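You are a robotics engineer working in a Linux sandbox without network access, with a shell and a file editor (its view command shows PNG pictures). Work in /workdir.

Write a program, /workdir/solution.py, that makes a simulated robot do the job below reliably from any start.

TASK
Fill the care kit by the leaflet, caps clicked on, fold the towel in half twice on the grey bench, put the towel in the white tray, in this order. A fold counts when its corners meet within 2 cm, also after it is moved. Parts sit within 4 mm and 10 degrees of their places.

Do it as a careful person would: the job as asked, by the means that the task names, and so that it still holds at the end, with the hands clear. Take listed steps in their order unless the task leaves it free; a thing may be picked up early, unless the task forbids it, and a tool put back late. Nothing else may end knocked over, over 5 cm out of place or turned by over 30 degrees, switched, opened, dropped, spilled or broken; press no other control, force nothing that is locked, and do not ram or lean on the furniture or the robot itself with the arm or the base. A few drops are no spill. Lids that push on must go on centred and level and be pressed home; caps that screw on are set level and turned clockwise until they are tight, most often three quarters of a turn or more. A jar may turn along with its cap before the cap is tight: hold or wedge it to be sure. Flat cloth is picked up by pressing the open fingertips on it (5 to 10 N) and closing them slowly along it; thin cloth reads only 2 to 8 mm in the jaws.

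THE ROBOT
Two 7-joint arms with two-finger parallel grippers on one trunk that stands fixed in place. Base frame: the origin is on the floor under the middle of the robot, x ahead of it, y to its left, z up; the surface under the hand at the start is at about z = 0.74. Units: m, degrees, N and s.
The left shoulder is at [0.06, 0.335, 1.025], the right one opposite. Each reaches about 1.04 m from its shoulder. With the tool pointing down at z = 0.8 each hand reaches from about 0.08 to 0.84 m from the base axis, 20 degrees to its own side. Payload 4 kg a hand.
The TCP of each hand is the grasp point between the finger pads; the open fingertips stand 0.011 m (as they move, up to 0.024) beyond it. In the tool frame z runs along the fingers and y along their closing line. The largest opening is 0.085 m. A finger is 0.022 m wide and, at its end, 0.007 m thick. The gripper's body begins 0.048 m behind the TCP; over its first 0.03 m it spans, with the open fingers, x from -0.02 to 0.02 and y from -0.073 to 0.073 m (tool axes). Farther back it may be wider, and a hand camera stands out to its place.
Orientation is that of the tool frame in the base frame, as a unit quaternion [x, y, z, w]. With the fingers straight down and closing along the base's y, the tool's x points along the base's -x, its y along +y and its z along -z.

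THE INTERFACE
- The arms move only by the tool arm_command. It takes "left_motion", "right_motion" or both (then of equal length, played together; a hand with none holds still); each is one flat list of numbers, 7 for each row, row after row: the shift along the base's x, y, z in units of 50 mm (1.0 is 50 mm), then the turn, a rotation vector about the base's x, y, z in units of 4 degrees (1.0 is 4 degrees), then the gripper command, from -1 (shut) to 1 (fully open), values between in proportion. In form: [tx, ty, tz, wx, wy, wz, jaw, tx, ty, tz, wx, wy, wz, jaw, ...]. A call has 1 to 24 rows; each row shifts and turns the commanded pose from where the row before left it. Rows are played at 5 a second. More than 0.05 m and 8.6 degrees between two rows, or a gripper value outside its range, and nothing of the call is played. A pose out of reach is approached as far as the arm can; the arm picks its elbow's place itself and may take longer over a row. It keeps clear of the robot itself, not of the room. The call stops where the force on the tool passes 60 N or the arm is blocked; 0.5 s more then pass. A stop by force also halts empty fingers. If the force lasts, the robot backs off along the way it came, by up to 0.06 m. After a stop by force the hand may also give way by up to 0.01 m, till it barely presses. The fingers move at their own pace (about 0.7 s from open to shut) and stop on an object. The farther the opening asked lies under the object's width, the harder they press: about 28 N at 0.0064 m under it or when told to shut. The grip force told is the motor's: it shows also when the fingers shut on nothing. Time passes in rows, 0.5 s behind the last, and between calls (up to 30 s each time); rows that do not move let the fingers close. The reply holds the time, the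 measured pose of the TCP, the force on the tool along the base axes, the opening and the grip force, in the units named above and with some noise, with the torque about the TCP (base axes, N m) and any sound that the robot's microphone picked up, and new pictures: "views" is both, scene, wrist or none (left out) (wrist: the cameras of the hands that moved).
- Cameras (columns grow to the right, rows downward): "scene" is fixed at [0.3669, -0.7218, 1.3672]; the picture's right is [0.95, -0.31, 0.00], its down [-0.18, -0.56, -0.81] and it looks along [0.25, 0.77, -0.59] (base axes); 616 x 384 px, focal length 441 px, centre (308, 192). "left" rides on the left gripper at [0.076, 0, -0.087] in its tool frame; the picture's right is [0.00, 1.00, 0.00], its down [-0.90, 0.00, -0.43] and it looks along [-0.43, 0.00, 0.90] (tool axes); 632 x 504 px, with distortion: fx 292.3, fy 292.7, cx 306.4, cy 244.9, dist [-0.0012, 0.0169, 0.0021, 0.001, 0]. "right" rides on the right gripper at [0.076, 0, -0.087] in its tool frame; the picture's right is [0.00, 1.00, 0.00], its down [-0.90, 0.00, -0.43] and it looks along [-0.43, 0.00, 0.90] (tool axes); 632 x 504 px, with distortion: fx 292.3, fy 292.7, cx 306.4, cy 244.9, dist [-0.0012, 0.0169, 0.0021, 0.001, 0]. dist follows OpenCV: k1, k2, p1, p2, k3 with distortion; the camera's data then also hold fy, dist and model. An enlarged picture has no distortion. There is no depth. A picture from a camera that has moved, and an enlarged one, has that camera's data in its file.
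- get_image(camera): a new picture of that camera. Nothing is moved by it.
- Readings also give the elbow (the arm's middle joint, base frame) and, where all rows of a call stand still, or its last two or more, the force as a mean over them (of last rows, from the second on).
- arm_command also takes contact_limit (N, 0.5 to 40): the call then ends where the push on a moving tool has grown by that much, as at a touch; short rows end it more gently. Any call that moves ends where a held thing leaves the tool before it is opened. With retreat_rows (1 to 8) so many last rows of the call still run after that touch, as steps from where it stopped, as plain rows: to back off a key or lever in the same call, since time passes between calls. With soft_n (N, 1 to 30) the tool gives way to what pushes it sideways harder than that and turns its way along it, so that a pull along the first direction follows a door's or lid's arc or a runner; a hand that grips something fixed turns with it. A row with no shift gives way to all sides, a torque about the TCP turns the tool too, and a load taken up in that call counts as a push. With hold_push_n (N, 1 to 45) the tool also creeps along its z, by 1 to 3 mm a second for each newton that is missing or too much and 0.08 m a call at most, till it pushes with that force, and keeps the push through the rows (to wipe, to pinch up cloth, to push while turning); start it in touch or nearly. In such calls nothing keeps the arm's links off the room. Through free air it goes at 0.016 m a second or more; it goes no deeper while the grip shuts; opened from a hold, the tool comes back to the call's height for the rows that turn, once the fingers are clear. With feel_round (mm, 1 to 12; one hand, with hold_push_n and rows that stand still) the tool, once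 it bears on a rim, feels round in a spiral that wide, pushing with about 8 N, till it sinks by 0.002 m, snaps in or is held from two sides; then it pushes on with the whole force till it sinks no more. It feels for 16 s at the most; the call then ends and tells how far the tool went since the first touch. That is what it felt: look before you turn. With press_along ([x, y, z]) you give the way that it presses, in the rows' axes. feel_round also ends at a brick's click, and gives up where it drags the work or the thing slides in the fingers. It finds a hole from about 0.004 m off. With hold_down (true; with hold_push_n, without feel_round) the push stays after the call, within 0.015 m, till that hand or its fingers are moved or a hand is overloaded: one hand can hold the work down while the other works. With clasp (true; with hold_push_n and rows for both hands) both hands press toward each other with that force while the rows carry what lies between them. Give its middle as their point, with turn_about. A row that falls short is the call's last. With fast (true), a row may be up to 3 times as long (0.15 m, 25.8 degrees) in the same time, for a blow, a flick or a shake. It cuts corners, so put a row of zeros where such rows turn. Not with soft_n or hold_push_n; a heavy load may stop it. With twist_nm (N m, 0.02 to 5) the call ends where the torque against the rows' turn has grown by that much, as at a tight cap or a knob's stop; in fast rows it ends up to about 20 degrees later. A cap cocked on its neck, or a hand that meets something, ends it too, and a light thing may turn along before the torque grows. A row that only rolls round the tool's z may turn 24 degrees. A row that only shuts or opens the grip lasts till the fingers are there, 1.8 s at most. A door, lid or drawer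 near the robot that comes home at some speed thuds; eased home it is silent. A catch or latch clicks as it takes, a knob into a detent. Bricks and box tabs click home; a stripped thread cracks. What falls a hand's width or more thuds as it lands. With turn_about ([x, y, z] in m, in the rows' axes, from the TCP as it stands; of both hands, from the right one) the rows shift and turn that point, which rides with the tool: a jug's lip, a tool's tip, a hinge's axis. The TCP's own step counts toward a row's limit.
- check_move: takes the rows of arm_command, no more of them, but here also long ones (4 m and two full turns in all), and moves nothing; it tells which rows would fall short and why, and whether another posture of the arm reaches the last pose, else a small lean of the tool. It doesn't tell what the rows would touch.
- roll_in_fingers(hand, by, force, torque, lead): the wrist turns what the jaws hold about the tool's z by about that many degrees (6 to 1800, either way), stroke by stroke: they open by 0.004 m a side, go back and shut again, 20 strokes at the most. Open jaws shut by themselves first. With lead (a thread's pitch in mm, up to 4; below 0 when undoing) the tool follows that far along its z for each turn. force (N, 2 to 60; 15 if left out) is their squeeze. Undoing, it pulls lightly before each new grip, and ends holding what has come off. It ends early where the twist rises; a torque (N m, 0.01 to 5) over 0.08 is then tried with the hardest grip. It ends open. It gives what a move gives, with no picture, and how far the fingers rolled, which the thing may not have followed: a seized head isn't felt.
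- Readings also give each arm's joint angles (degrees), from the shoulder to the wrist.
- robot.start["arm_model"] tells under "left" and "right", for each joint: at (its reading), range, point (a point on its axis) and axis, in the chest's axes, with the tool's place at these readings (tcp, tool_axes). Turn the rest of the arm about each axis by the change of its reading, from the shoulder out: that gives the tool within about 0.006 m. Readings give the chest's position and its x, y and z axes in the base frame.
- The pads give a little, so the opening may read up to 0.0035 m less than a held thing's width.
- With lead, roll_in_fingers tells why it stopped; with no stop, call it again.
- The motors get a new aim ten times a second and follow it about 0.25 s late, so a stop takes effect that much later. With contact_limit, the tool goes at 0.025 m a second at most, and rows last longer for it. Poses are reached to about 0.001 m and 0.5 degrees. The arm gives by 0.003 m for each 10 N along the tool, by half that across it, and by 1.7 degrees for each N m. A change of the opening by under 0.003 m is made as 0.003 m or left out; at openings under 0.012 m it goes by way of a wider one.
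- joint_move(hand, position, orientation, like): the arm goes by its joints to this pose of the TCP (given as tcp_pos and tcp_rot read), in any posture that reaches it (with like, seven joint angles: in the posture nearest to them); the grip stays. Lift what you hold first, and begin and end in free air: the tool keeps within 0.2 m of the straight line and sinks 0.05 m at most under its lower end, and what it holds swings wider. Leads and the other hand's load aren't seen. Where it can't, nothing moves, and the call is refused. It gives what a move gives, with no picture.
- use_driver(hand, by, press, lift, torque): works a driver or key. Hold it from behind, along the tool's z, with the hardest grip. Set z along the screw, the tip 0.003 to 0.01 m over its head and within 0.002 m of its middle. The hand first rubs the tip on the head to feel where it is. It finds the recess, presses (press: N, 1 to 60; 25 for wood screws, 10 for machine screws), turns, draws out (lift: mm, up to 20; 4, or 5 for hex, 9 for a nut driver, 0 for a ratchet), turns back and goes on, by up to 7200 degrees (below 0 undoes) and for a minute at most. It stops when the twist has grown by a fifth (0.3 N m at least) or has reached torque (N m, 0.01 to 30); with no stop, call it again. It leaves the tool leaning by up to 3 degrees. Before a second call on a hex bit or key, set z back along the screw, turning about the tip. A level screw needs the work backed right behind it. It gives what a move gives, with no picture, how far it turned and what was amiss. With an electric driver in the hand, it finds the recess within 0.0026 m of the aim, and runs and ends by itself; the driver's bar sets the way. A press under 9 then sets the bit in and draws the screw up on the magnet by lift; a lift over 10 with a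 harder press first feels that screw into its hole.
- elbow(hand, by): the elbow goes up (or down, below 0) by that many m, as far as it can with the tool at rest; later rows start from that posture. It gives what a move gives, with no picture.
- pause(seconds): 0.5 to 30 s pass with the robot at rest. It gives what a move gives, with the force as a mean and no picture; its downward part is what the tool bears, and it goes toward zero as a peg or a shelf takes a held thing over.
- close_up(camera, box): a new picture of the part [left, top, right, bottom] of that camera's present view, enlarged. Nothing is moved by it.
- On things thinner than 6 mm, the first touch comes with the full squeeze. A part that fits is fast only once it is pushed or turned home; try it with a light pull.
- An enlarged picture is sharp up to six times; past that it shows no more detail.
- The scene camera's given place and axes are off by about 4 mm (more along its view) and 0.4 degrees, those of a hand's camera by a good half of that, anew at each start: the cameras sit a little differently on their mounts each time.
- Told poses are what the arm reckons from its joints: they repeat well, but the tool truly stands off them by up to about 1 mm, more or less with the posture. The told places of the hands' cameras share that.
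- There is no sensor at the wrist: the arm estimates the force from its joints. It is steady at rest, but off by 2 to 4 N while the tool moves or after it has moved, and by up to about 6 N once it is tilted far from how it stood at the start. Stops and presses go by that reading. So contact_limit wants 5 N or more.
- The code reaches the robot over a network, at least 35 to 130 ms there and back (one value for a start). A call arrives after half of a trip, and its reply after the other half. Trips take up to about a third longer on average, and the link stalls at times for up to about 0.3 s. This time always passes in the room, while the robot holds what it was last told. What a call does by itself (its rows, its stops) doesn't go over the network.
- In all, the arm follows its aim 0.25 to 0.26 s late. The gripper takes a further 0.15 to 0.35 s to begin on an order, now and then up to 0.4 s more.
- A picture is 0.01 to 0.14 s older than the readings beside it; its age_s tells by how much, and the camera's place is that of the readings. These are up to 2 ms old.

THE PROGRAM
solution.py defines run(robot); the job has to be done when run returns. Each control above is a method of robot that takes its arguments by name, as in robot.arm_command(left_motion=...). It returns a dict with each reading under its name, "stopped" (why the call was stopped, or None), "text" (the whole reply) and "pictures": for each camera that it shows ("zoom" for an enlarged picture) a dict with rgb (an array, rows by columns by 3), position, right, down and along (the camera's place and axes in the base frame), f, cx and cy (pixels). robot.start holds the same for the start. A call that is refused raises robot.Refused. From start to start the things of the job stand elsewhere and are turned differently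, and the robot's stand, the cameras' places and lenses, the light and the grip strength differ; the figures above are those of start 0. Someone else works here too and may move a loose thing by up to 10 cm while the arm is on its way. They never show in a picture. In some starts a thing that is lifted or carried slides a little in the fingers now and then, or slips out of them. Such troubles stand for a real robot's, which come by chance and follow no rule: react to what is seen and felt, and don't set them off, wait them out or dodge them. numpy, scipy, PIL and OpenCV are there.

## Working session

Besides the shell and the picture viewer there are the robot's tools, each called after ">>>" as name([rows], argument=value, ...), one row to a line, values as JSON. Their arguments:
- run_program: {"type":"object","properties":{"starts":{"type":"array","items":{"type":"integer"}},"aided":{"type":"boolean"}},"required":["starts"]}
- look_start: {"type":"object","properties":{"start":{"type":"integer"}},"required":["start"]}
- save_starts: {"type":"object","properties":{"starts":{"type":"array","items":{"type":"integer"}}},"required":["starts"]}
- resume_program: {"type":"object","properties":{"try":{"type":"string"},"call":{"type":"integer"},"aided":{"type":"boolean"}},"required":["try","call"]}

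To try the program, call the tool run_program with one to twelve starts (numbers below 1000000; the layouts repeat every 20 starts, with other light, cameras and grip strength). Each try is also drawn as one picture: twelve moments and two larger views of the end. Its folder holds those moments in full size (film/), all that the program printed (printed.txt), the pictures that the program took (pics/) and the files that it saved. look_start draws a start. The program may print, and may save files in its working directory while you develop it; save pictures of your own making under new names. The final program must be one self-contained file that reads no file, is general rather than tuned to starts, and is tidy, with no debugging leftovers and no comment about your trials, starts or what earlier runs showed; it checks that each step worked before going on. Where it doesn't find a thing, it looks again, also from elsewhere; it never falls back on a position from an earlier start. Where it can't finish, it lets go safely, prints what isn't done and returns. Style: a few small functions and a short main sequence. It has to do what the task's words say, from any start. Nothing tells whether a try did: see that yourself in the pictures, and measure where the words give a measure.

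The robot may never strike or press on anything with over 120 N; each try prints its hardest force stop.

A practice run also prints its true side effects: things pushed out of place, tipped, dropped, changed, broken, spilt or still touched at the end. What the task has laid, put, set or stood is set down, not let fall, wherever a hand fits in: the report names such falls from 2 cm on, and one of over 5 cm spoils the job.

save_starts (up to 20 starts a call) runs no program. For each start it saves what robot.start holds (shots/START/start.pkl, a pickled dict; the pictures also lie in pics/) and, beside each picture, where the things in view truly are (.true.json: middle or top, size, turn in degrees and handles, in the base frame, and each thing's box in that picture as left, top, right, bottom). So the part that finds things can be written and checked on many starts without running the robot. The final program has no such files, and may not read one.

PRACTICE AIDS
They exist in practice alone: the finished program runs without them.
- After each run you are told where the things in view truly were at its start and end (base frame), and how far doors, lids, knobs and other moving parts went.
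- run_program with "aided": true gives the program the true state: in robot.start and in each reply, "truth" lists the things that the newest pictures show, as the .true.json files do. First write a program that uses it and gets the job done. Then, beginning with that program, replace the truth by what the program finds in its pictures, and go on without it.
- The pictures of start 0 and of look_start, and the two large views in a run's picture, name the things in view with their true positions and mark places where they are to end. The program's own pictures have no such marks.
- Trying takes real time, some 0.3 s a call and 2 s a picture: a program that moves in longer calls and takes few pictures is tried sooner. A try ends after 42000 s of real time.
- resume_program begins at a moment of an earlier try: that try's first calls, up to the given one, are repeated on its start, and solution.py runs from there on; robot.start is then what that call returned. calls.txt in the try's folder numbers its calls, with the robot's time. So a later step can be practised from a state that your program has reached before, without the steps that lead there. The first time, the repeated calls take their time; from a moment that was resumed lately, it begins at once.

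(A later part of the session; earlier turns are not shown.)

```bash
cd /workdir; sed -n 300,600p src/d_fold.py; cat src/e_main.py
```

```text
        self.sweep(self.press({"left": pinch}, PRESS), 0.0, {"left": -1.0})
        pinched = arms.pose["left"]
        self.carry({"left": lifted})
        tip = self.hanging_tip(views, low + [-0.005, -0.003, 0.033])
        if tip is not None:
            before, grip = round_tip(tip, (0.0, 0.0, -0.05), (0.0, 0.0, 0.0))
            arms.go("right", before, grip, step=0.015, rest=1, contact_limit=15)
            arms.go("right", changed(grip, opening=0.0), rest=1)
            self.note("rightgrip")
        if not self.gripping("right"):
            self.flaps.reverse()
            arms.go("right", wait, step=0.025)
            self.carry({"left": changed(pinched, 0.012 * UP)})
            raise Spoilt("the right hand did not get the corner")
        self.let_go(["left"], 0.04)
        self.carry({"right": easy_face_pose("right", corner.point(AHEAD - 0.01, DEPTH + 0.01), 0.022, corner.angle)})

    # ------------------------------------------------------------ spreading

    def raised(self, hold, centre, angle):
        """The way up from two pinches to where the towel hangs free."""
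        top = np.array([self.front + 0.08, self.spot[1]])
        return [hold.poses(centre + share * (top - centre), angle + share * (90 - angle), up)
                for share, up in ((0.3, 0.16), (0.65, 0.26))] + [hold.hanging(*top, hold.length + 0.047)]

    def approach(self, hold, centre, angle):
        """The way to just above two pinches."""
        poses = hold.poses(centre, angle, 0.1, BITE)
        return {h: within_reach(h, changed(p, at_height(0.03 * SIDE[h] * heading(angle), 0.08))) for h, p in poses.items()}, poses

    def choose_grip(self, options, skip):
        """The best pair of tips that the hands can take and lay out, after skipping so many."""
        usable = []
        for worth, grip in options[:12]:
            centre, angle, span, _ = grip.line()
            hold = Pinches(centre, angle, span, self.spot)
            ok = self.arms.reaches(*self.approach(hold, centre, angle), hold.poses(centre, angle, 0.0, BITE), *self.raised(hold, centre, angle))
            print("option", round(worth, 2), (centre * 1000).round().tolist(), round(angle), round(span, 3), hold.turn, ok)
            usable += [(grip, hold)] * ok
            if len(usable) > skip:
                break
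        if not usable:
            raise Failed("the towel shows no edge that the hands can take")
        return usable[-1]

    def comb(self, hold):
        """Pull the hanging towel taut between the hands, and draw it onto the bench over the front edge."""
        arms, y, top = self.arms, self.spot[1], hold.length + 0.047
        self.note("lifted")
        before = hold.span - np.linalg.norm(fingertip(arms.pose["left"]) - fingertip(arms.pose["right"]))
        hold.span += 0.12
        arms.move(hold.hanging(self.front + 0.08, y, top), step=0.005, contact_limit=5)
        hold.span = before + np.linalg.norm(fingertip(arms.pose["left"]) - fingertip(arms.pose["right"])) - 0.005
        print("span", round(hold.span, 3))
        self.carry(hold.hanging(self.front + 0.06, y, top))
        self.carry(*[hold.hanging(self.front + x, y, up) for x, up in ((-0.035, top - 0.02), (-0.035, top - 0.11), (0.12, 0.09))],
                   hold.hanging(self.spot[0] - TOWEL_SIDE / 2 + hold.length - 0.015, y, 0.055), rest=1)
        self.passes += 1
        self.note("drawn")

    def lay_out(self, grip, hold):
        """Pinch the towel up by two tips, comb it and let go. The inner fingers keep their place as they shut."""
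        arms = self.arms
        above, near = self.approach(hold, *grip.line()[:2])
        arms.move(above, step=0.05)
        for hand in HANDS:
            arms.untwist(hand)
        arms.move(near, step=0.05, rest=2, views="wrist")
        grip.ends = {h: t.quality > 0.1 and tip_near(self.shape(arms.seen(h), t.place, 0.16)[0], t.place, t.inward, 0.015) or t
                     for h, t in grip.ends.items()}
        centre, angle, hold.span, inward = grip.line()
        poses = self.press(hold.poses(centre, angle, PLY / 2, BITE, inward * np.degrees(PLY / BITE)), PRESS)
        self.note("pressed")
        self.sweep(poses, 0.0, {h: np.round(rotation(p).apply([0.0, 1.0, 0.0])[:2] @ inward * 0.7) for h, p in poses.items()})
        self.note("shut")
        hold.span -= 0.008
        self.carry(hold.poses(centre + inward * BITE / 2, angle, 0.04), speed=0.02)
        self.carry(*self.raised(hold, centre, angle), speed=0.04)
        self.comb(hold)
        self.glide(hold.hanging(arms.pose["left"][0] + 0.02, self.spot[1], 0.005), rest=1)
        self.let_go(HANDS, 0.06)

    def spread(self):
        """Lay the towel out till its near corners are clean. Returns them."""
        best, stalled, combed = 0.0, 0, False
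        for _ in range(4):
            points, area = self.locate()
            self.note(f"look area {area:.4f}")
            best, stalled = max(best, area), 0 if area > best + 0.003 or area > 0.078 else stalled + 1
            found = [t for t in tips(points) if t.place[0] > self.front + 0.003 and t.place[1] < self.left - 0.003]
            print([((t.place * 1000).round().tolist(), round(t.angle), round(float(t.quality), 2)) for t in found if t.angle < 125])
            corners = near_corners(points, found)
            if corners and area > 0.052:
                return corners
            try:
                self.lay_out(*self.choose_grip(ranked(points, found, combed), stalled // 2 % 2))
                combed = True
            except Spoilt as trouble:
                print("SPOILT", trouble)
                self.put_down()
                combed = False
        raise Failed("the towel could not be spread out")

    # ------------------------------------------------------------ folding

    def take_edge(self, left, right):
        """Take the near corners by their faces, the right one first, lift the towel and comb it."""
        arms, hold = self.arms, Faces()
        self.take_right(self.find(right, 0.03))
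        self.note("right off")
        for place in self.pulls(self.find(left, 0.1), 1, lambda end: easy_face_pose("right", end.point(AHEAD, 0.262), 0.022, 0.0)):
            if self.take_left(place, 1):
                break
        self.note("left off")
        ends = [fingertip(arms.pose[h])[:2] for h in HANDS]
        centre, angle, top = np.mean(ends, axis=0), bearing(ends[0] - ends[1]), np.array([self.front + 0.08, self.spot[1]])
        self.carry({h: changed(arms.pose[h], 0.015 * UP) for h in HANDS}, hold.poses(centre, angle, 0.04, 0.0))
        self.note("held")
        self.carry(*[hold.poses(centre + share * (top - centre), angle + share * (90 - angle), up, turned)
                     for share, up, turned in ((0.3, 0.16, 0.8), (1.0, hold.length + 0.047, 1.0))], speed=0.04)
        self.comb(hold)
        return hold

    def lay_flat(self, hold):
        """Lay the edge that the hands hold down beyond the rest, and let go."""
        self.carry(hold.poses(self.spot + (TOWEL_SIDE / 2 - AHEAD + 0.005) * X, 90, 0.027, 1.35))
        self.let_go(HANDS, 0.05)

    def draw_out(self):
        """Bring the towel to lie flat with its far edge in the hands. Each pass swaps the near and the far edge, and the
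        corners that the heap was pinched by stay creased: they must be in the hands now, so that they end up inside."""
        hold = self.take_edge(*self.spread())
        if self.passes % 2 == 0:
            self.lay_flat(hold)
            hold = self.take_edge(*self.spread())
        return hold

    def first_fold(self, hold):
        """Lay the far edge, which the hands hold, onto the near one. If its corners are not clean, it is laid back.
        The hands stop short by what the corners creep on when they are let go."""
        arms, radius = self.arms, TOWEL_SIDE / 2 - AHEAD
        near = {h: fingertip(arms.pose[h])[:2] + (0.045 - hold.length) * X + SIDE[h] * 0.02 * Y for h in HANDS}
        uneven = (hold.span + 0.005 + 2 * DEPTH - TOWEL_SIDE) / 2

        def arc(turn):
            left, right = near["left"] + [0.009, 0.004], near["right"] + [0.002, 0.002]
            along, ahead = unit(left - right), AHEAD + radius * (1 + heading(turn)[0])
            return hold.poses((left + right) / 2 - ahead * across(along) + uneven * along, bearing(along),
                              0.011 + 0.7 * radius * heading(turn)[1], np.interp(turn, [8, 45, 75, 170], [1.5, 1.0, 1.0, 0.0]))

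        for turns, reach in (((45, 60, 75, 90, 105), 0.09), ((120, 140), 0.04)):
            self.carry(*map(arc, turns), rest=1, views="wrist")
            self.note("arc")
            seen = {h: outermost(self.shape(arms.seen(h), near[h], 0.16)[0], Corner(h, near[h], 0.0), reach) for h in HANDS}
            near = {h: place for h, (place, _) in seen.items()}
            self.note("near", seen)
        if max(gap for _, gap in seen.values()) > 0.013 or not 0.272 < np.linalg.norm(near["left"] - near["right"]) < 0.31 \
                or abs(uneven) > 0.008:
            self.carry(*map(arc, (120, 90, 60, 45)), speed=0.03)
            self.lay_flat(hold)
            raise Spoilt("the corners are not clean")
        self.carry(arc(155), arc(168), arc(180), speed=0.012, rest=1)
        self.note("landed")
        self.withdraw(SIDE)

    def second_fold(self):
        """Pull the left end over the bench's edge, grip it and peel it over onto the right end. Returns the corners there.
        It lands a little too far back and is drawn forward, which pulls its free part straight."""
        points, area = self.look(self.spot - 0.075 * X, 0.3)
        self.note("FOLD1")
        if not neat(points, area, TOWEL_SIDE):
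            raise Spoilt("the first fold is askew")
        corners = quad(points)
        angle = bearing(corners[0] - corners[1]) - 90
        for end in self.pulls(Corner("left", self.find(Corner("left", corners[0], angle), 0.03).place, angle), 2):
            near = self.find(Corner("right", end - 0.285 * Y, 0.0), 0.05).place
            self.note("stack", near)
            if self.take_left(end, 2):
                break
        self.note("left off")
        start, corners = fingertip(self.arms.pose["left"])[:2], Corner("right", near, bearing(end - near) - 90)
        goal = corners.point(start[0] - end[0] - 0.002, end[1] - start[1])
        way = [{"left": face_pose("left", start + share * (goal - start) + aside * X, up, share * corners.angle, 0.0, tilt)}
               for share, aside, up, tilt in PEEL]
        self.carry(*way[:-4])
        self.carry(*way[-4:], speed=0.015, rest=1)
        self.note("over")
        self.withdraw({"left": -1.0})
        return corners

    # ------------------------------------------------------------ stowing

    def check_folded(self, corners):
        """Look whether the towel is a neat square. Returns its corners as they are seen."""
        points, area = self.shape_below(corners.point(0.075, 0.075), 0.3)
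        self.note("FOLD2")
        tip = tip_near(points, corners.place, heading(corners.angle + 45), 0.04)
        if not neat(points, area, TOWEL_SIDE / 2) or tip is None:
            raise Spoilt("the second fold is askew")
        return Corner("right", tip.place, (cv2.minAreaRect((points * 1000).astype(np.float32))[2] + 45) % 90 - 45)

    def pick_folded(self, corners):
        """Turn the folded towel's open side out over the left edge, and take it with the left hand. Returns the corners' place."""
        return next(place for place in self.pulls(Corner("left", corners.place, corners.angle + 90), 4) if self.take_left(place, 4))

    def hand_over(self, place):
        """Lift the folded towel, whose corners lie at a place beside the left hand's fingers, and pass them to the right hand.
        Till that has them, the gripped edge is kept level, or the layers would part; then the corners are turned up."""
        arms = self.arms
        self.note("left off")
        start, top = fingertip(arms.pose["left"])[:2], np.array([max(0.4, self.front + 0.12), self.left - 0.22])
        self.carry(*[{"left": face_pose("left", start + share * (top - start), up, 0.0, 0.0, tilt, roll)} for share, up, tilt, roll in LIFT],
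                   speed=0.025, rest=2)

        def both(turn, further):
            left, right = [face_pose(h, top, LIFT[-1][1] + turn / 900, 0.0, 0.0, tilt, 90) for h, tilt in zip(HANDS, (LIFT[-1][2] + turn, 88 - turn))]
            tips = fingertip(left) + rotation(left).apply([place[0] - start[0], 0.0, start[1] - place[1]])
            return {"left": left, "right": changed(right, tips + rotation(right).apply([STACK_GRIP[0] + further, 0.0, STACK_GRIP[1]]) - fingertip(right))}

        for further in (0.0, 0.008):
            grip = both(0, further)["right"]
            arms.go("right", changed(grip, rotation(grip).apply(-0.07 * UP), opening=0.07), step=0.05)
            self.note("offered")
            arms.go("right", changed(grip, opening=0.07), step=0.02, rest=1)
            arms.go("right", grip, rest=1)
            self.note("right off")
            if arms.width("right") > THICKNESS[4][0]:
                self.carry(*[both(turn, further) for turn in (11, 22, 33, 43)])
                self.note("both")
                self.let_go(["left"], 0.03)
                arms.go("left", changed(arms.pose["left"], 0.12 * np.r_[Y, 0.0]))
                self.note("passed")
                return
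            self.let_go(["right"], 0.07)
        raise Spoilt("the right hand did not get all layers")

    def choose_way(self, tray):
        """The easiest way into the tray's empty part. The right hand keeps off the foam's side, and if it can off the leaflet's."""
        centre = from_frame(tray, POCKET)
        easy = easy_yaw("right", centre)

        def strain(angle):
            way = laying_way(centre, angle)
            return max(abs(stretch("right", p) - 0.48) for p in way) + max(abs(p[3] - easy) for p in way) / 1500 + 0.15 * max(heading(angle)[1], 0.0)

        for angle in sorted((easy - 157 + wrap(tray[2] + side - easy + 157) for side in (0, 90, -90)), key=strain):
            for upright in (0, 8, 16, 24):
                way = laying_way(centre, angle, upright)
                if self.arms.reaches(*[{"right": p} for p in (*way, drawn_back(way[-1], *OUT_OF_TRAY))]):
                    print("way", round(angle), upright)
                    return [{"right": p} for p in way]
        raise Spoilt("the tray is out of reach")

    def lay_in(self, tray):
        """Lay the towel that hangs in the right hand into the tray."""
        way = self.choose_way(tray)
        self.carry(way[0], speed=0.03, rest=2)
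        self.note("overtray")
        self.carry(*way[1:], speed=0.018, rest=1)
        self.note("laid")
        self.withdraw({"right": -1.0}, *OUT_OF_TRAY)

    def check_stowed(self, tray):
        """Look whether the towel lies in the tray's empty part as a neat square."""
        arms, centre = self.arms, from_frame(tray, POCKET)
        arms.go("right", within_reach("right", changed(arms.pose["right"], z=BENCH_Z + 0.17)))
        view = view_pose("right", at_height(centre, BENCH_Z), 0.3, arms.pose["right"][3], 0, 20)
        arms.go("right", within_reach("right", view), rest=1, views="wrist")
        points, area = self.shape(arms.seen("right"), centre, 0.14)
        self.note("END")
        if not neat(points, area, TOWEL_SIDE / 2) or np.abs(to_frame(tray, points) - POCKET).max() > 0.1:
            raise Failed("the towel does not lie neatly in the tray")


# ---------------------------------------------------------------- the job

def fold_and_stow(towel, kit, undone):
    """Fold the towel twice and lay it in the tray. What goes wrong is put down and begun anew."""
    towel.survey_bench()
    for _ in range(4):
        undone[:] = STEPS[1:]
        try:
            towel.first_fold(towel.draw_out())
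            corners = towel.check_folded(towel.second_fold())
            undone.pop(0)
            tray = kit.locate_tray()
            towel.hand_over(towel.pick_folded(corners))
            towel.lay_in(tray)
            towel.check_stowed(tray)
            return undone.clear()
        except Spoilt as trouble:
            print("Beginning anew:", trouble)
            towel.put_down()
    raise Failed("the towel went wrong again and again")


def run(robot):
    arms = Arms(robot)
    kit, towel, undone = Kit(arms), Towel(arms), list(STEPS)
    try:
        kit.fill()
        fold_and_stow(towel, kit, undone)
    except (Failed, robot.Refused) as why:
        print(f"Not done: {', '.join(undone)} ({why}).")
```

```bash
cd /workdir; cat src/a_base.py; cat exp_towel16.py
```

```text
"""Fill the care kit, fold the towel twice and lay it in the tray."""
import itertools

import cv2
import numpy as np
from scipy import ndimage
from scipy.optimize import least_squares
from scipy.spatial.transform import Rotation

HANDS = ("left", "right")
SIDE = {"left": 1.0, "right": -1.0}
SHOULDER = {"left": np.array([0.06, 0.335, 1.025]), "right": np.array([0.06, -0.335, 1.025])}
WRIST_TO_TCP = 0.31
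ARM_FOLDED, ARM_REACH = 0.262, 0.715
UPPER_ARM, FOREARM = 0.42, 0.315
OPEN = 0.085
BENCH_Z = 0.74
CAMERA_IN_TOOL = np.array([0.076, 0.0, -0.087])
CAMERA_PITCH = 25.5
UP = np.array([0.0, 0.0, 1.0])
FINGERS_DOWN = Rotation.from_quat([0.0, 1.0, 0.0, 0.0])
FELL_SHORT = "the arm fell short"
STEPS = ("fill the kit", "fold the towel twice", "put the towel in the tray")


class Failed(Exception):
    """A step of the job cannot be finished."""


# ---------------------------------------------------------------- geometry

def unit(v):
    return np.asarray(v, float) / max(np.linalg.norm(v), 1e-9)


def heading(degrees):
    return np.array([np.cos(np.radians(degrees)), np.sin(np.radians(degrees))])


def bearing(v):
    return float(np.degrees(np.arctan2(v[1], v[0])))


def wrap(degrees):
    return (degrees + 180.0) % 360.0 - 180.0


def across(v):
    return np.array([-v[1], v[0]])


def from_frame(frame, xy):
    """Base-frame places of points that are given in a frame (x, y, yaw)."""
    xy = np.asarray(xy, float)
    return frame[:2] + xy[..., :1] * heading(frame[2]) + xy[..., 1:2] * heading(frame[2] + 90)


def to_frame(frame, xy):
    return (np.asarray(xy)[..., :2] - frame[:2]) @ np.array([heading(frame[2]), heading(frame[2] + 90)]).T


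def at_height(xy, z):
    xy = np.asarray(xy, float)[..., :2]
    return np.concatenate([xy, np.broadcast_to(z, xy.shape[:-1])[..., None]], axis=-1)


# ---------------------------------------------------------------- motion
# A pose is [x, y, z, yaw, lean x, lean y, opening]. The yaw is not wrapped, so that it also
# says which way round the wrist turns; at 180 the camera is on the far side of the hand.
# The lean is the horizontal direction, in degrees, that the fingers point to.

def pose(position, yaw, lean=(0.0, 0.0), opening=OPEN):
    return np.array([*position, yaw, *lean, opening], float)


def changed(p, shift=(0.0, 0.0, 0.0), z=None, opening=None):
    p = p.copy()
    p[:3] += shift
    p[2] = p[2] if z is None else z
    p[6] = p[6] if opening is None else opening
    return p


def rotation(p):
    lean = Rotation.from_rotvec([p[5], -p[4], 0.0], degrees=True)
    return lean * Rotation.from_euler("z", p[3], degrees=True) * FINGERS_DOWN


def finger_length(opening):
    """How far the fingertips stand beyond the TCP; the linkage pushes them out as it shuts."""
    return np.sqrt(0.0575 ** 2 - (opening / 2 - 0.0055) ** 2) - 0.033


def easy_yaw(hand, xy):
    """The yaw at which the last joint is in the middle of its range."""
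    return 180.0 + bearing(np.asarray(xy)[:2] - SHOULDER[hand][:2])


def stretch(hand, p, shifts=0.0):
    """Distance from the shoulder to the wrist, also with the pose shifted."""
    return np.linalg.norm(p[:3] + shifts - WRIST_TO_TCP * rotation(p).apply(UP) - SHOULDER[hand], axis=-1)


def at_ease(hand, p):
    """Whether the arm reaches a pose without standing its upper arm on end."""
    return ARM_FOLDED + 0.01 < stretch(hand, p) < ARM_REACH and stretch(hand, p, -UPPER_ARM * UP) > FOREARM + 0.03


def within_reach(hand, p, outward=None):
    """The pose, with the fingers leant away from the shoulder or toward it as far as the arm needs."""
    p = p.copy()
    outward = unit(p[:2] - SHOULDER[hand][:2]) if outward is None else outward
    for _ in range(45):
        p[4:6] += outward * (int(stretch(hand, p) > ARM_REACH) - int(stretch(hand, p) < ARM_FOLDED))
    return p


def rows(start, path):
    """The rows of arm_command that lead from a pose through the poses of a path."""
    numbers = []
    for last, p in zip([start, *path], path):
        turn = (rotation(p) * rotation(last).inv()).as_rotvec(degrees=True)
        numbers += [*(p[:3] - last[:3]) / 0.05, *turn / 4, np.clip(2 * p[6] / OPEN - 1, -1, 1)]
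    return [float(v) for v in numbers]


class Arms:
    """Keeps the commanded pose of both hands and turns poses into rows."""

    def __init__(self, robot):
        self.robot = robot
        self.reply = robot.start
        self.pose = {}
        self.mount = {hand: np.zeros(6) for hand in HANDS}
        for hand in HANDS:
            yaw = easy_yaw(hand, self.position(hand)) - SIDE[hand] * self.reply[hand + "_joint angles"][6]
            self.pose[hand] = pose(self.position(hand), yaw, opening=min(self.width(hand), OPEN))
            self.sync(hand)

    def position(self, hand):
        return np.array(self.reply[hand + "_tcp_pos"])

    def force(self, hand):
        return np.array(self.reply[hand + "_force"])

    def width(self, hand):
        return self.reply[hand + "_gripper_width"]

    def sync(self, hand):
        """Take the measured pose as the commanded one."""
        old = self.pose[hand]
        turn = Rotation.from_quat(self.reply[hand + "_tcp_rot"])
        along = turn.apply(UP)
        lean = unit(along[:2]) * np.degrees(np.arccos(min(-along[2], 1.0)))
        rest = rotation(pose(UP, 0.0, lean)).inv() * turn
        yaw = -bearing(rest.apply([1.0, 0.0, 0.0]))
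        self.pose[hand] = pose(self.position(hand), old[3] + wrap(yaw - old[3]), lean, old[6])

    def send(self, paths, options):
        """One call with a pose a row for each hand in paths. Returns why it did not get to their end, if so."""
        self.reply = self.robot.arm_command(**{h + "_motion": rows(self.pose[h], path) for h, path in paths.items()}, **options)
        self.pose.update({h: path[-1].copy() for h, path in paths.items()})
        why = self.reply["stopped"] or (FELL_SHORT if any(map(self.astray, paths)) else None)
        for hand in paths if why else ():
            self.sync(hand)
        return why

    def play(self, paths, **options):
        """Play paths of any length; an arm that falls short gets a second try."""
        for first in range(0, len(next(iter(paths.values()))), 24):
            part = {h: path[first:first + 24] for h, path in paths.items()}
            why = self.send(part, options)
            if why == FELL_SHORT:
                print("   short", {h: ((self.pose[h] - path[-1])[:6] * [1000, 1000, 1000, 1, 1, 1]).round().tolist() for h, path in part.items()})
                again = self.lines([{h: path[-1] for h, path in part.items()}], 0.03, 2)
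                why = self.send({h: path[:24] for h, path in again.items()}, options)
            if why:
                return why
        return None

    def astray(self, hand):
        """Whether the hand is off its commanded pose without pressing on something."""
        turn = Rotation.from_quat(self.reply[hand + "_tcp_rot"]) * rotation(self.pose[hand]).inv()
        off = np.linalg.norm(self.position(hand) - self.pose[hand][:3]) > 0.008 or turn.magnitude() > np.radians(6)
        return off and np.linalg.norm(self.force(hand)) < 9

    def lines(self, goals, step, rest):
        """Paths that go straight through the goals, each a dict of poses by hand, then stand for rest rows."""
        paths = {hand: [self.pose[hand]] for hand in goals[0]}
        for goal in goals:
            spans = [np.abs(goal[hand] - path[-1]) for hand, path in paths.items()]
            count = max(max(np.linalg.norm(s[:3]) / step, (s[3] + np.linalg.norm(s[4:6])) / 8.4) for s in spans)
            for hand, path in paths.items():
                path += list(np.linspace(path[-1], goal[hand], max(int(np.ceil(count - 1e-6)), 1) + 1)[1:])
        return {hand: path[1:] + path[-1:] * rest for hand, path in paths.items()}

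    def move(self, *goals, step=0.04, rest=0, **options):
        return self.play(self.lines(goals, step, rest), **options)

    def go(self, hand, *poses, **options):
        return self.move(*[{hand: p} for p in poses], **options)

    def reaches(self, *goals):
        """Whether the hands could go straight through the goals, eight at the most."""
        motions = {}
        for hand in goals[0]:
            nodes = [self.pose[hand]] + [goal[hand] for goal in goals]
            motions[hand + "_motion"] = rows(nodes[0], [p for a, b in zip(nodes, nodes[1:]) for p in np.linspace(a, b, 4)[1:]])
        try:
            self.checked = self.robot.check_move(**motions)["text"]
            return "short" not in self.checked
        except self.robot.Refused:
            return False

    def twisted(self, hand):
        """Whether the arm has wound itself round its shoulder or has turned its wrist over."""
        joints, p = self.reply[hand + "_joint angles"], self.pose[hand]
        toward = -SIDE[hand] * bearing(p[:3] - WRIST_TO_TCP * rotation(p).apply(UP) - SHOULDER[hand])
        return joints[1] < 0 or abs(joints[0] - toward) > 75 or joints[5] < 0

    def untwist(self, hand, p=None):
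        """If the arm is twisted, go by its joints to a pose, or to the present one, in the usual posture."""
        if not self.twisted(hand):
            return
        p = self.pose[hand] if p is None else p
        wrist = p[:3] - WRIST_TO_TCP * rotation(p).apply(UP)
        like = [-SIDE[hand] * bearing(wrist - SHOULDER[hand]) - 15, 25, -25, 100, 10, 60, SIDE[hand] * (easy_yaw(hand, wrist) - p[3])]
        print("untwist", hand, self.reply[hand + "_joint angles"])
        try:
            self.reply = self.robot.joint_move(hand=hand, position=p[:3].tolist(), orientation=rotation(p).as_quat().tolist(),
                                               like=[float(np.clip(j, -170, 170)) for j in like])
        except self.robot.Refused as why:
            print("   now refused", why)
            return
        print("   now", self.reply[hand + "_joint angles"], self.reply["t"])
        self.pose[hand] = changed(p, opening=self.pose[hand][6])
        self.sync(hand)

    def seen(self, hand):
        """The hand's picture from the end of the last move."""
        picture = self.reply.get("pictures", {}).get(hand) or self.robot.get_image(camera=hand)["pictures"][hand]
        return remounted(picture, self.mount[hand])

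    def close_up(self, hand, picture, point, half):
        """An enlarged picture of what lies within half of a point in the hand's present picture."""
        size = np.clip(half * picture["f"] / np.linalg.norm(point - picture["position"]), 40, 200) * np.array([1.25, 1.0])
        middle = np.clip(project(picture, point), size, picture["rgb"].shape[1::-1] - size)
        reply = self.robot.close_up(camera=hand, box=[int(v) for v in (*middle - size, *middle + size)])
        return remounted(reply["pictures"]["zoom"], self.mount[hand])


# ---------------------------------------------------------------- pictures

def project(picture, points):
    """Pixels of points in the base frame."""
    d = np.asarray(points, float) - picture["position"]
    depth = np.maximum(d @ picture["along"], 1e-3)
    x, y = d @ picture["right"] / depth, d @ picture["down"] / depth
    if "dist" in picture:
        k1, k2, p1, p2, k3 = picture["dist"]
        r2 = np.minimum(x * x + y * y, 4.0)
        gain = 1 + r2 * (k1 + r2 * (k2 + r2 * k3))
        x, y = (x * gain + 2 * p1 * x * y + p2 * (r2 + 2 * x * x),
                y * gain + p1 * (r2 + 2 * y * y) + 2 * p2 * x * y)
    return np.stack([picture["cx"] + picture["f"] * x, picture["cy"] + picture.get("fy", picture["f"]) * y], axis=-1)


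def triangulate(pictures, pixels, guess):
    """The point that is seen at a pixel of each picture, and by how much the lines of sight miss it."""
    def misses(point):
        return np.concatenate([(project(p, point) - pixel) / p["f"] * np.linalg.norm(guess - p["position"]) for p, pixel in zip(pictures, pixels)])

    fit = least_squares(misses, guess, method="lm")
    return fit.x, np.abs(fit.fun).max()


def sample(image, pixels, outside=0.0):
    """Values of an image at pixels (rows by columns by 2) that count from the picture's corner."""
    pixels = (pixels - 0.5).astype(np.float32)
    return cv2.remap(image, pixels[..., 0], pixels[..., 1], cv2.INTER_LINEAR,
                     borderMode=cv2.BORDER_CONSTANT, borderValue=[outside] * 4)


class Plan:
    """A square grid on a level plane; the first index runs along x, the second along y."""

    def __init__(self, centre, half, cell, z):
        self.cell, self.z = cell, z
        self.size = 2 * int(round(half / cell)) + 1
        self.origin = np.asarray(centre, float)[:2] - cell * (self.size // 2)
        self.points = at_height(self.place(np.moveaxis(np.indices((self.size, self.size)), 0, -1)), z)

    def place(self, index):
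        return self.origin + self.cell * np.asarray(index)

    def index(self, xy):
        return (np.asarray(xy)[..., :2] - self.origin) / self.cell

    def draw(self, picture, image, outside=0.0):
        return sample(image, project(picture, self.points), outside)


def remounted(picture, mount):
    """The picture with its camera shifted and turned in its own axes."""
    axes = np.array([picture["right"], picture["down"], picture["along"]])
    right, down, along = Rotation.from_rotvec(mount[3:]).as_matrix().T @ axes
    return dict(picture, position=picture["position"] + mount[:3] @ axes, right=right, down=down, along=along)


def in_view(picture, pixels):
    """Which pixels lie in the picture and clear of the fingers."""
    rows, columns = picture["rgb"].shape[:2]
    fingers = (pixels[..., 1] > picture["cy"] + 25) & ("dist" in picture)
    return (pixels > 2).all(axis=-1) & (pixels < [columns - 2, rows - 2]).all(axis=-1) & ~fingers


def steps_seen(picture, frame, model, reach):
    """Where the steps from dark to light of a model (rows of x, y, z and the way to the light side) are seen:
    model points, pixels and normals in m a pixel. Also how many of the model's points were in view."""
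    model = np.array(model)
    points = at_height(from_frame(frame, model), model[:, 2])
    outward = at_height(from_frame(frame * [0, 0, 1], model[:, 3:]), 0.0)
    offsets = np.linspace(-reach, reach, 41)
    lines = project(picture, points[:, None] + offsets[:, None] * outward[:, None])
    rise = np.gradient(sample(cv2.GaussianBlur(picture["rgb"].mean(axis=2), (0, 0), 0.7), lines), offsets, axis=1)
    peak = rise.argmax(axis=1)
    weight = np.maximum(rise - 0.5 * rise.max(axis=1, keepdims=True), 0) * (np.abs(offsets - offsets[peak, None]) < 0.0015)
    found = points + outward * (weight @ offsets / (weight.sum(axis=1) + 1e-9))[:, None]
    pixels = project(picture, found)
    tangent = project(picture, found + 0.001 * np.cross(outward, UP)) - pixels
    scale = np.linalg.norm(found - picture["position"], axis=1) / picture["f"] / (np.linalg.norm(tangent, axis=1) + 1e-9)
    visible = in_view(picture, lines).all(axis=1)
    seen = visible & (peak > 1) & (peak < 39) & (rise.max(axis=1) > 12 * np.percentile(picture["rgb"][::8, ::8], 80))
    return model[seen, :3], pixels[seen], (tangent[:, ::-1] * [-1, 1] * scale[:, None])[seen], visible.sum()


def fit_edges(model_of, pictures, frame, mount, reach):
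    """The frame of a thing with straight edges, the camera's mounting error (refined only from
    several pictures), and the share of the edges in view that agree with them."""
    steps = np.diag([0.001, 0.001, 0.4, 0.001, 0.001, 0.001, 0.003, 0.003, 0.003])[:9 if len(pictures) > 1 else 3]
    state = np.r_[frame, mount]
    for width in (reach, max(reach / 2, 0.003), 0.003, 0.002):
        edges = [steps_seen(remounted(p, state[3:]), state[:3], model_of(state[:3], p["position"]), width) for p in pictures]

        def gaps(trial):
            return 1000 * np.concatenate([
                ((project(remounted(picture, trial[3:]), at_height(from_frame(trial, model), model[:, 2])) - pixels) * normals).sum(axis=1)
                for picture, (model, pixels, normals, _) in zip(pictures, edges)])

        def misfit(change):
            trial, soft = state + change @ steps, 200 * width
            return np.r_[soft * np.arctan(gaps(trial) / soft), 0.2 * change[:3], 500 * trial[3:6], 400 * trial[6:]]

        state = state + least_squares(misfit, np.zeros(len(steps)), max_nfev=15).x @ steps
    return state[:3], state[3:], np.sum(np.abs(gaps(state)) < 1.5) / (sum(edge[3] for edge in edges) + 15)


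def bench_colour(picture):
    """The colour of the commonest plain, nearly grey surface in a picture."""
    rgb = cv2.GaussianBlur(picture["rgb"].astype(np.float32), (0, 0), 2)[::4, ::4].reshape(-1, 3) + 4
    tint = np.log(rgb[:, [0, 2]] / rgb[:, [1]])
    grey = (np.abs(tint).max(axis=1) < 0.28) & (rgb[:, 1] > 0.5 * np.percentile(rgb[:, 1], 90))
    if grey.sum() < 50:
        return np.full(3, 160.0)
    votes, *edges = np.histogram2d(*tint[grey].T, bins=56, range=[[-0.28, 0.28]] * 2)
    peak = np.unravel_index(ndimage.gaussian_filter(votes, 1.0).argmax(), votes.shape)
    mode = np.array([edge[k] + 0.005 for edge, k in zip(edges, peak)])
    return np.median(rgb[grey & (np.abs(tint - mode).max(axis=1) < 0.04)], axis=0)


def balanced(picture, white=None, blur=0.8):
    """The picture's colours relative to the bench's."""
    rgb = cv2.GaussianBlur(picture["rgb"].astype(np.float32), (0, 0), blur) + 4
    return (rgb / (bench_colour(picture) if white is None else white)).astype(np.float32)


def view_pose(hand, target, distance, yaw, lean=0.0, off_axis=0.0, opening=OPEN):
    """A pose whose camera has the target off_axis degrees above the middle of its picture.
    The fingers lean toward the camera's side by lean degrees."""
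    p = pose(UP, yaw, -lean * heading(yaw), opening)
    angle = np.radians(CAMERA_PITCH - off_axis)
    p[:3] = target - rotation(p).apply(CAMERA_IN_TOOL + distance * np.array([-np.sin(angle), 0.0, np.cos(angle)]))
    return p
import sys; sys.path.insert(0,'/workdir')
import os, sol, dev, json, pickle, glob, copy
from sol import *
dev.install(sol)
CFG={}
def corners(self):
    t=dev.truth(self.arms.reply,'towel') or dev.PICS.get('truth')
    return np.array(t['own_corners'])
def nearest(self,p):
    c=corners(self); return c[np.linalg.norm(c-p,axis=1).argmin()]
def in_tool(p,c): return rotation(p).inv().apply(c-fingertip(p))
mm=lambda v:(np.asarray(v)*1000).round().astype(int).tolist()
# tag: (hand whose fingertips the scene camera enlarges or 'c' for the corners, hand cameras to take)
SHOTS={'lifted':(None,[]),'gripped':(None,['left']),'FOLD1':(None,[]),'FOLD2':(None,[]),'look':(None,[]),'END':(None,[]),
       'laid':('c',[]),'off':(None,[]),'find':(None,[]),'arc':(None,[]),'over':('left',[]),'offered':('left',['right']),'passed':('right',[]),'rightgrip':('right',[])}
def note(self,tag,value=None):
    arms=self.arms; c=corners(self); arms.mount['scene']=np.zeros(6); CFG['towel']=self
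    if tag=='tip': return dev.log('   tip err',mm(value-nearest(self,value)))
    if tag.endswith(' off'):
        p=arms.pose[tag.split()[0]]; d=np.linalg.norm(c-fingertip(p),axis=1)
        return dev.log('   ',tag,[mm(in_tool(p,k)) for k in c[d<max(0.1,d.min()+1e-6)]],'w',round(arms.width(tag.split()[0])*1000,1))
    if tag=='near':
        b=c[np.argsort(c[:,2])[:2]]; b=b[np.argsort(-b[:,1])]
        return dev.log('   near err',[(mm(value[h][0]-b[k,:2]),'z',mm(b[k,2]-0.74),'gap',mm(value[h][1])) for k,h in enumerate(HANDS)],mm(np.linalg.norm(value['left'][0]-value['right'][0])))
    if tag=='stack':
        return dev.log('   stack err',[mm(value-k[:2]) for k in c[np.argsort(c[:,1])[:2]]])
    dev.note(self,tag); tag=tag.split()[0]
    if tag=='look':
        CFG.setdefault('t0',arms.reply['t'])
        if arms.reply['t']-CFG['t0']>LIMIT: raise Failed('dev time limit')
    if tag not in SHOTS: return
    who,cams=SHOTS[tag]; pics={h:p for h,p in (arms.reply.get('pictures') or {}).items() if h in HANDS}; zoom={}
    if who:
        point=c.mean(axis=0) if who=='c' else fingertip(arms.pose[who])-0.04*UP
        zoom['scene']=arms.close_up('scene',arms.robot.start['pictures']['scene'],point,0.16)
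    if tag in('FOLD2','END'):
        h='left' if tag=='FOLD2' else 'right'; zoom[h]=arms.close_up(h,arms.seen(h),c.mean(axis=0),0.05)
        zoom['scene']=arms.close_up('scene',arms.robot.start['pictures']['scene'],c.mean(axis=0),0.16)
    for h in cams:
        if h not in pics: pics[h]=arms.robot.get_image(camera=h)['pictures'][h]
    n=len(glob.glob('snap_*.pkl'))
    pickle.dump(dict(tag=tag,t=arms.reply['t'],wide={h:remounted(p,arms.mount[h]) for h,p in pics.items()},zoom=zoom,corners=c,pose={h:p.copy() for h,p in arms.pose.items()}),open(f'snap_{n:02d}_{tag}.pkl','wb'))
Towel.note=note
KIT=not os.environ.get('NOKIT')
real_survey=Towel.survey_bench
def survey(self):
    CFG['towel']=self; dev.log('KIT done',self.arms.reply['t']); real_survey(self)
Towel.survey_bench=survey
if not KIT:
    Kit.fill=lambda self:None
    Kit.locate_tray=lambda self:np.array([CFG['towel'].front+0.24,CFG['towel'].left-0.23,0.0])
real_check=Towel.check_stowed
def check(self,tray):
    try: real_check(self,tray)
    finally: dev.log('in tray',mm(to_frame(tray,corners(self))-POCKET))
Towel.check_stowed=check
def run(robot):
    dev.watch(robot,None); dev.count_pics(robot); CFG.clear()
    sol.FLAPS=(0.08,0.092) if dev.start_no() in LONG else (0.07,0.088)
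    sol.run(robot)
LIMIT=205
LONG=(221,225,227,229,230,235)
```

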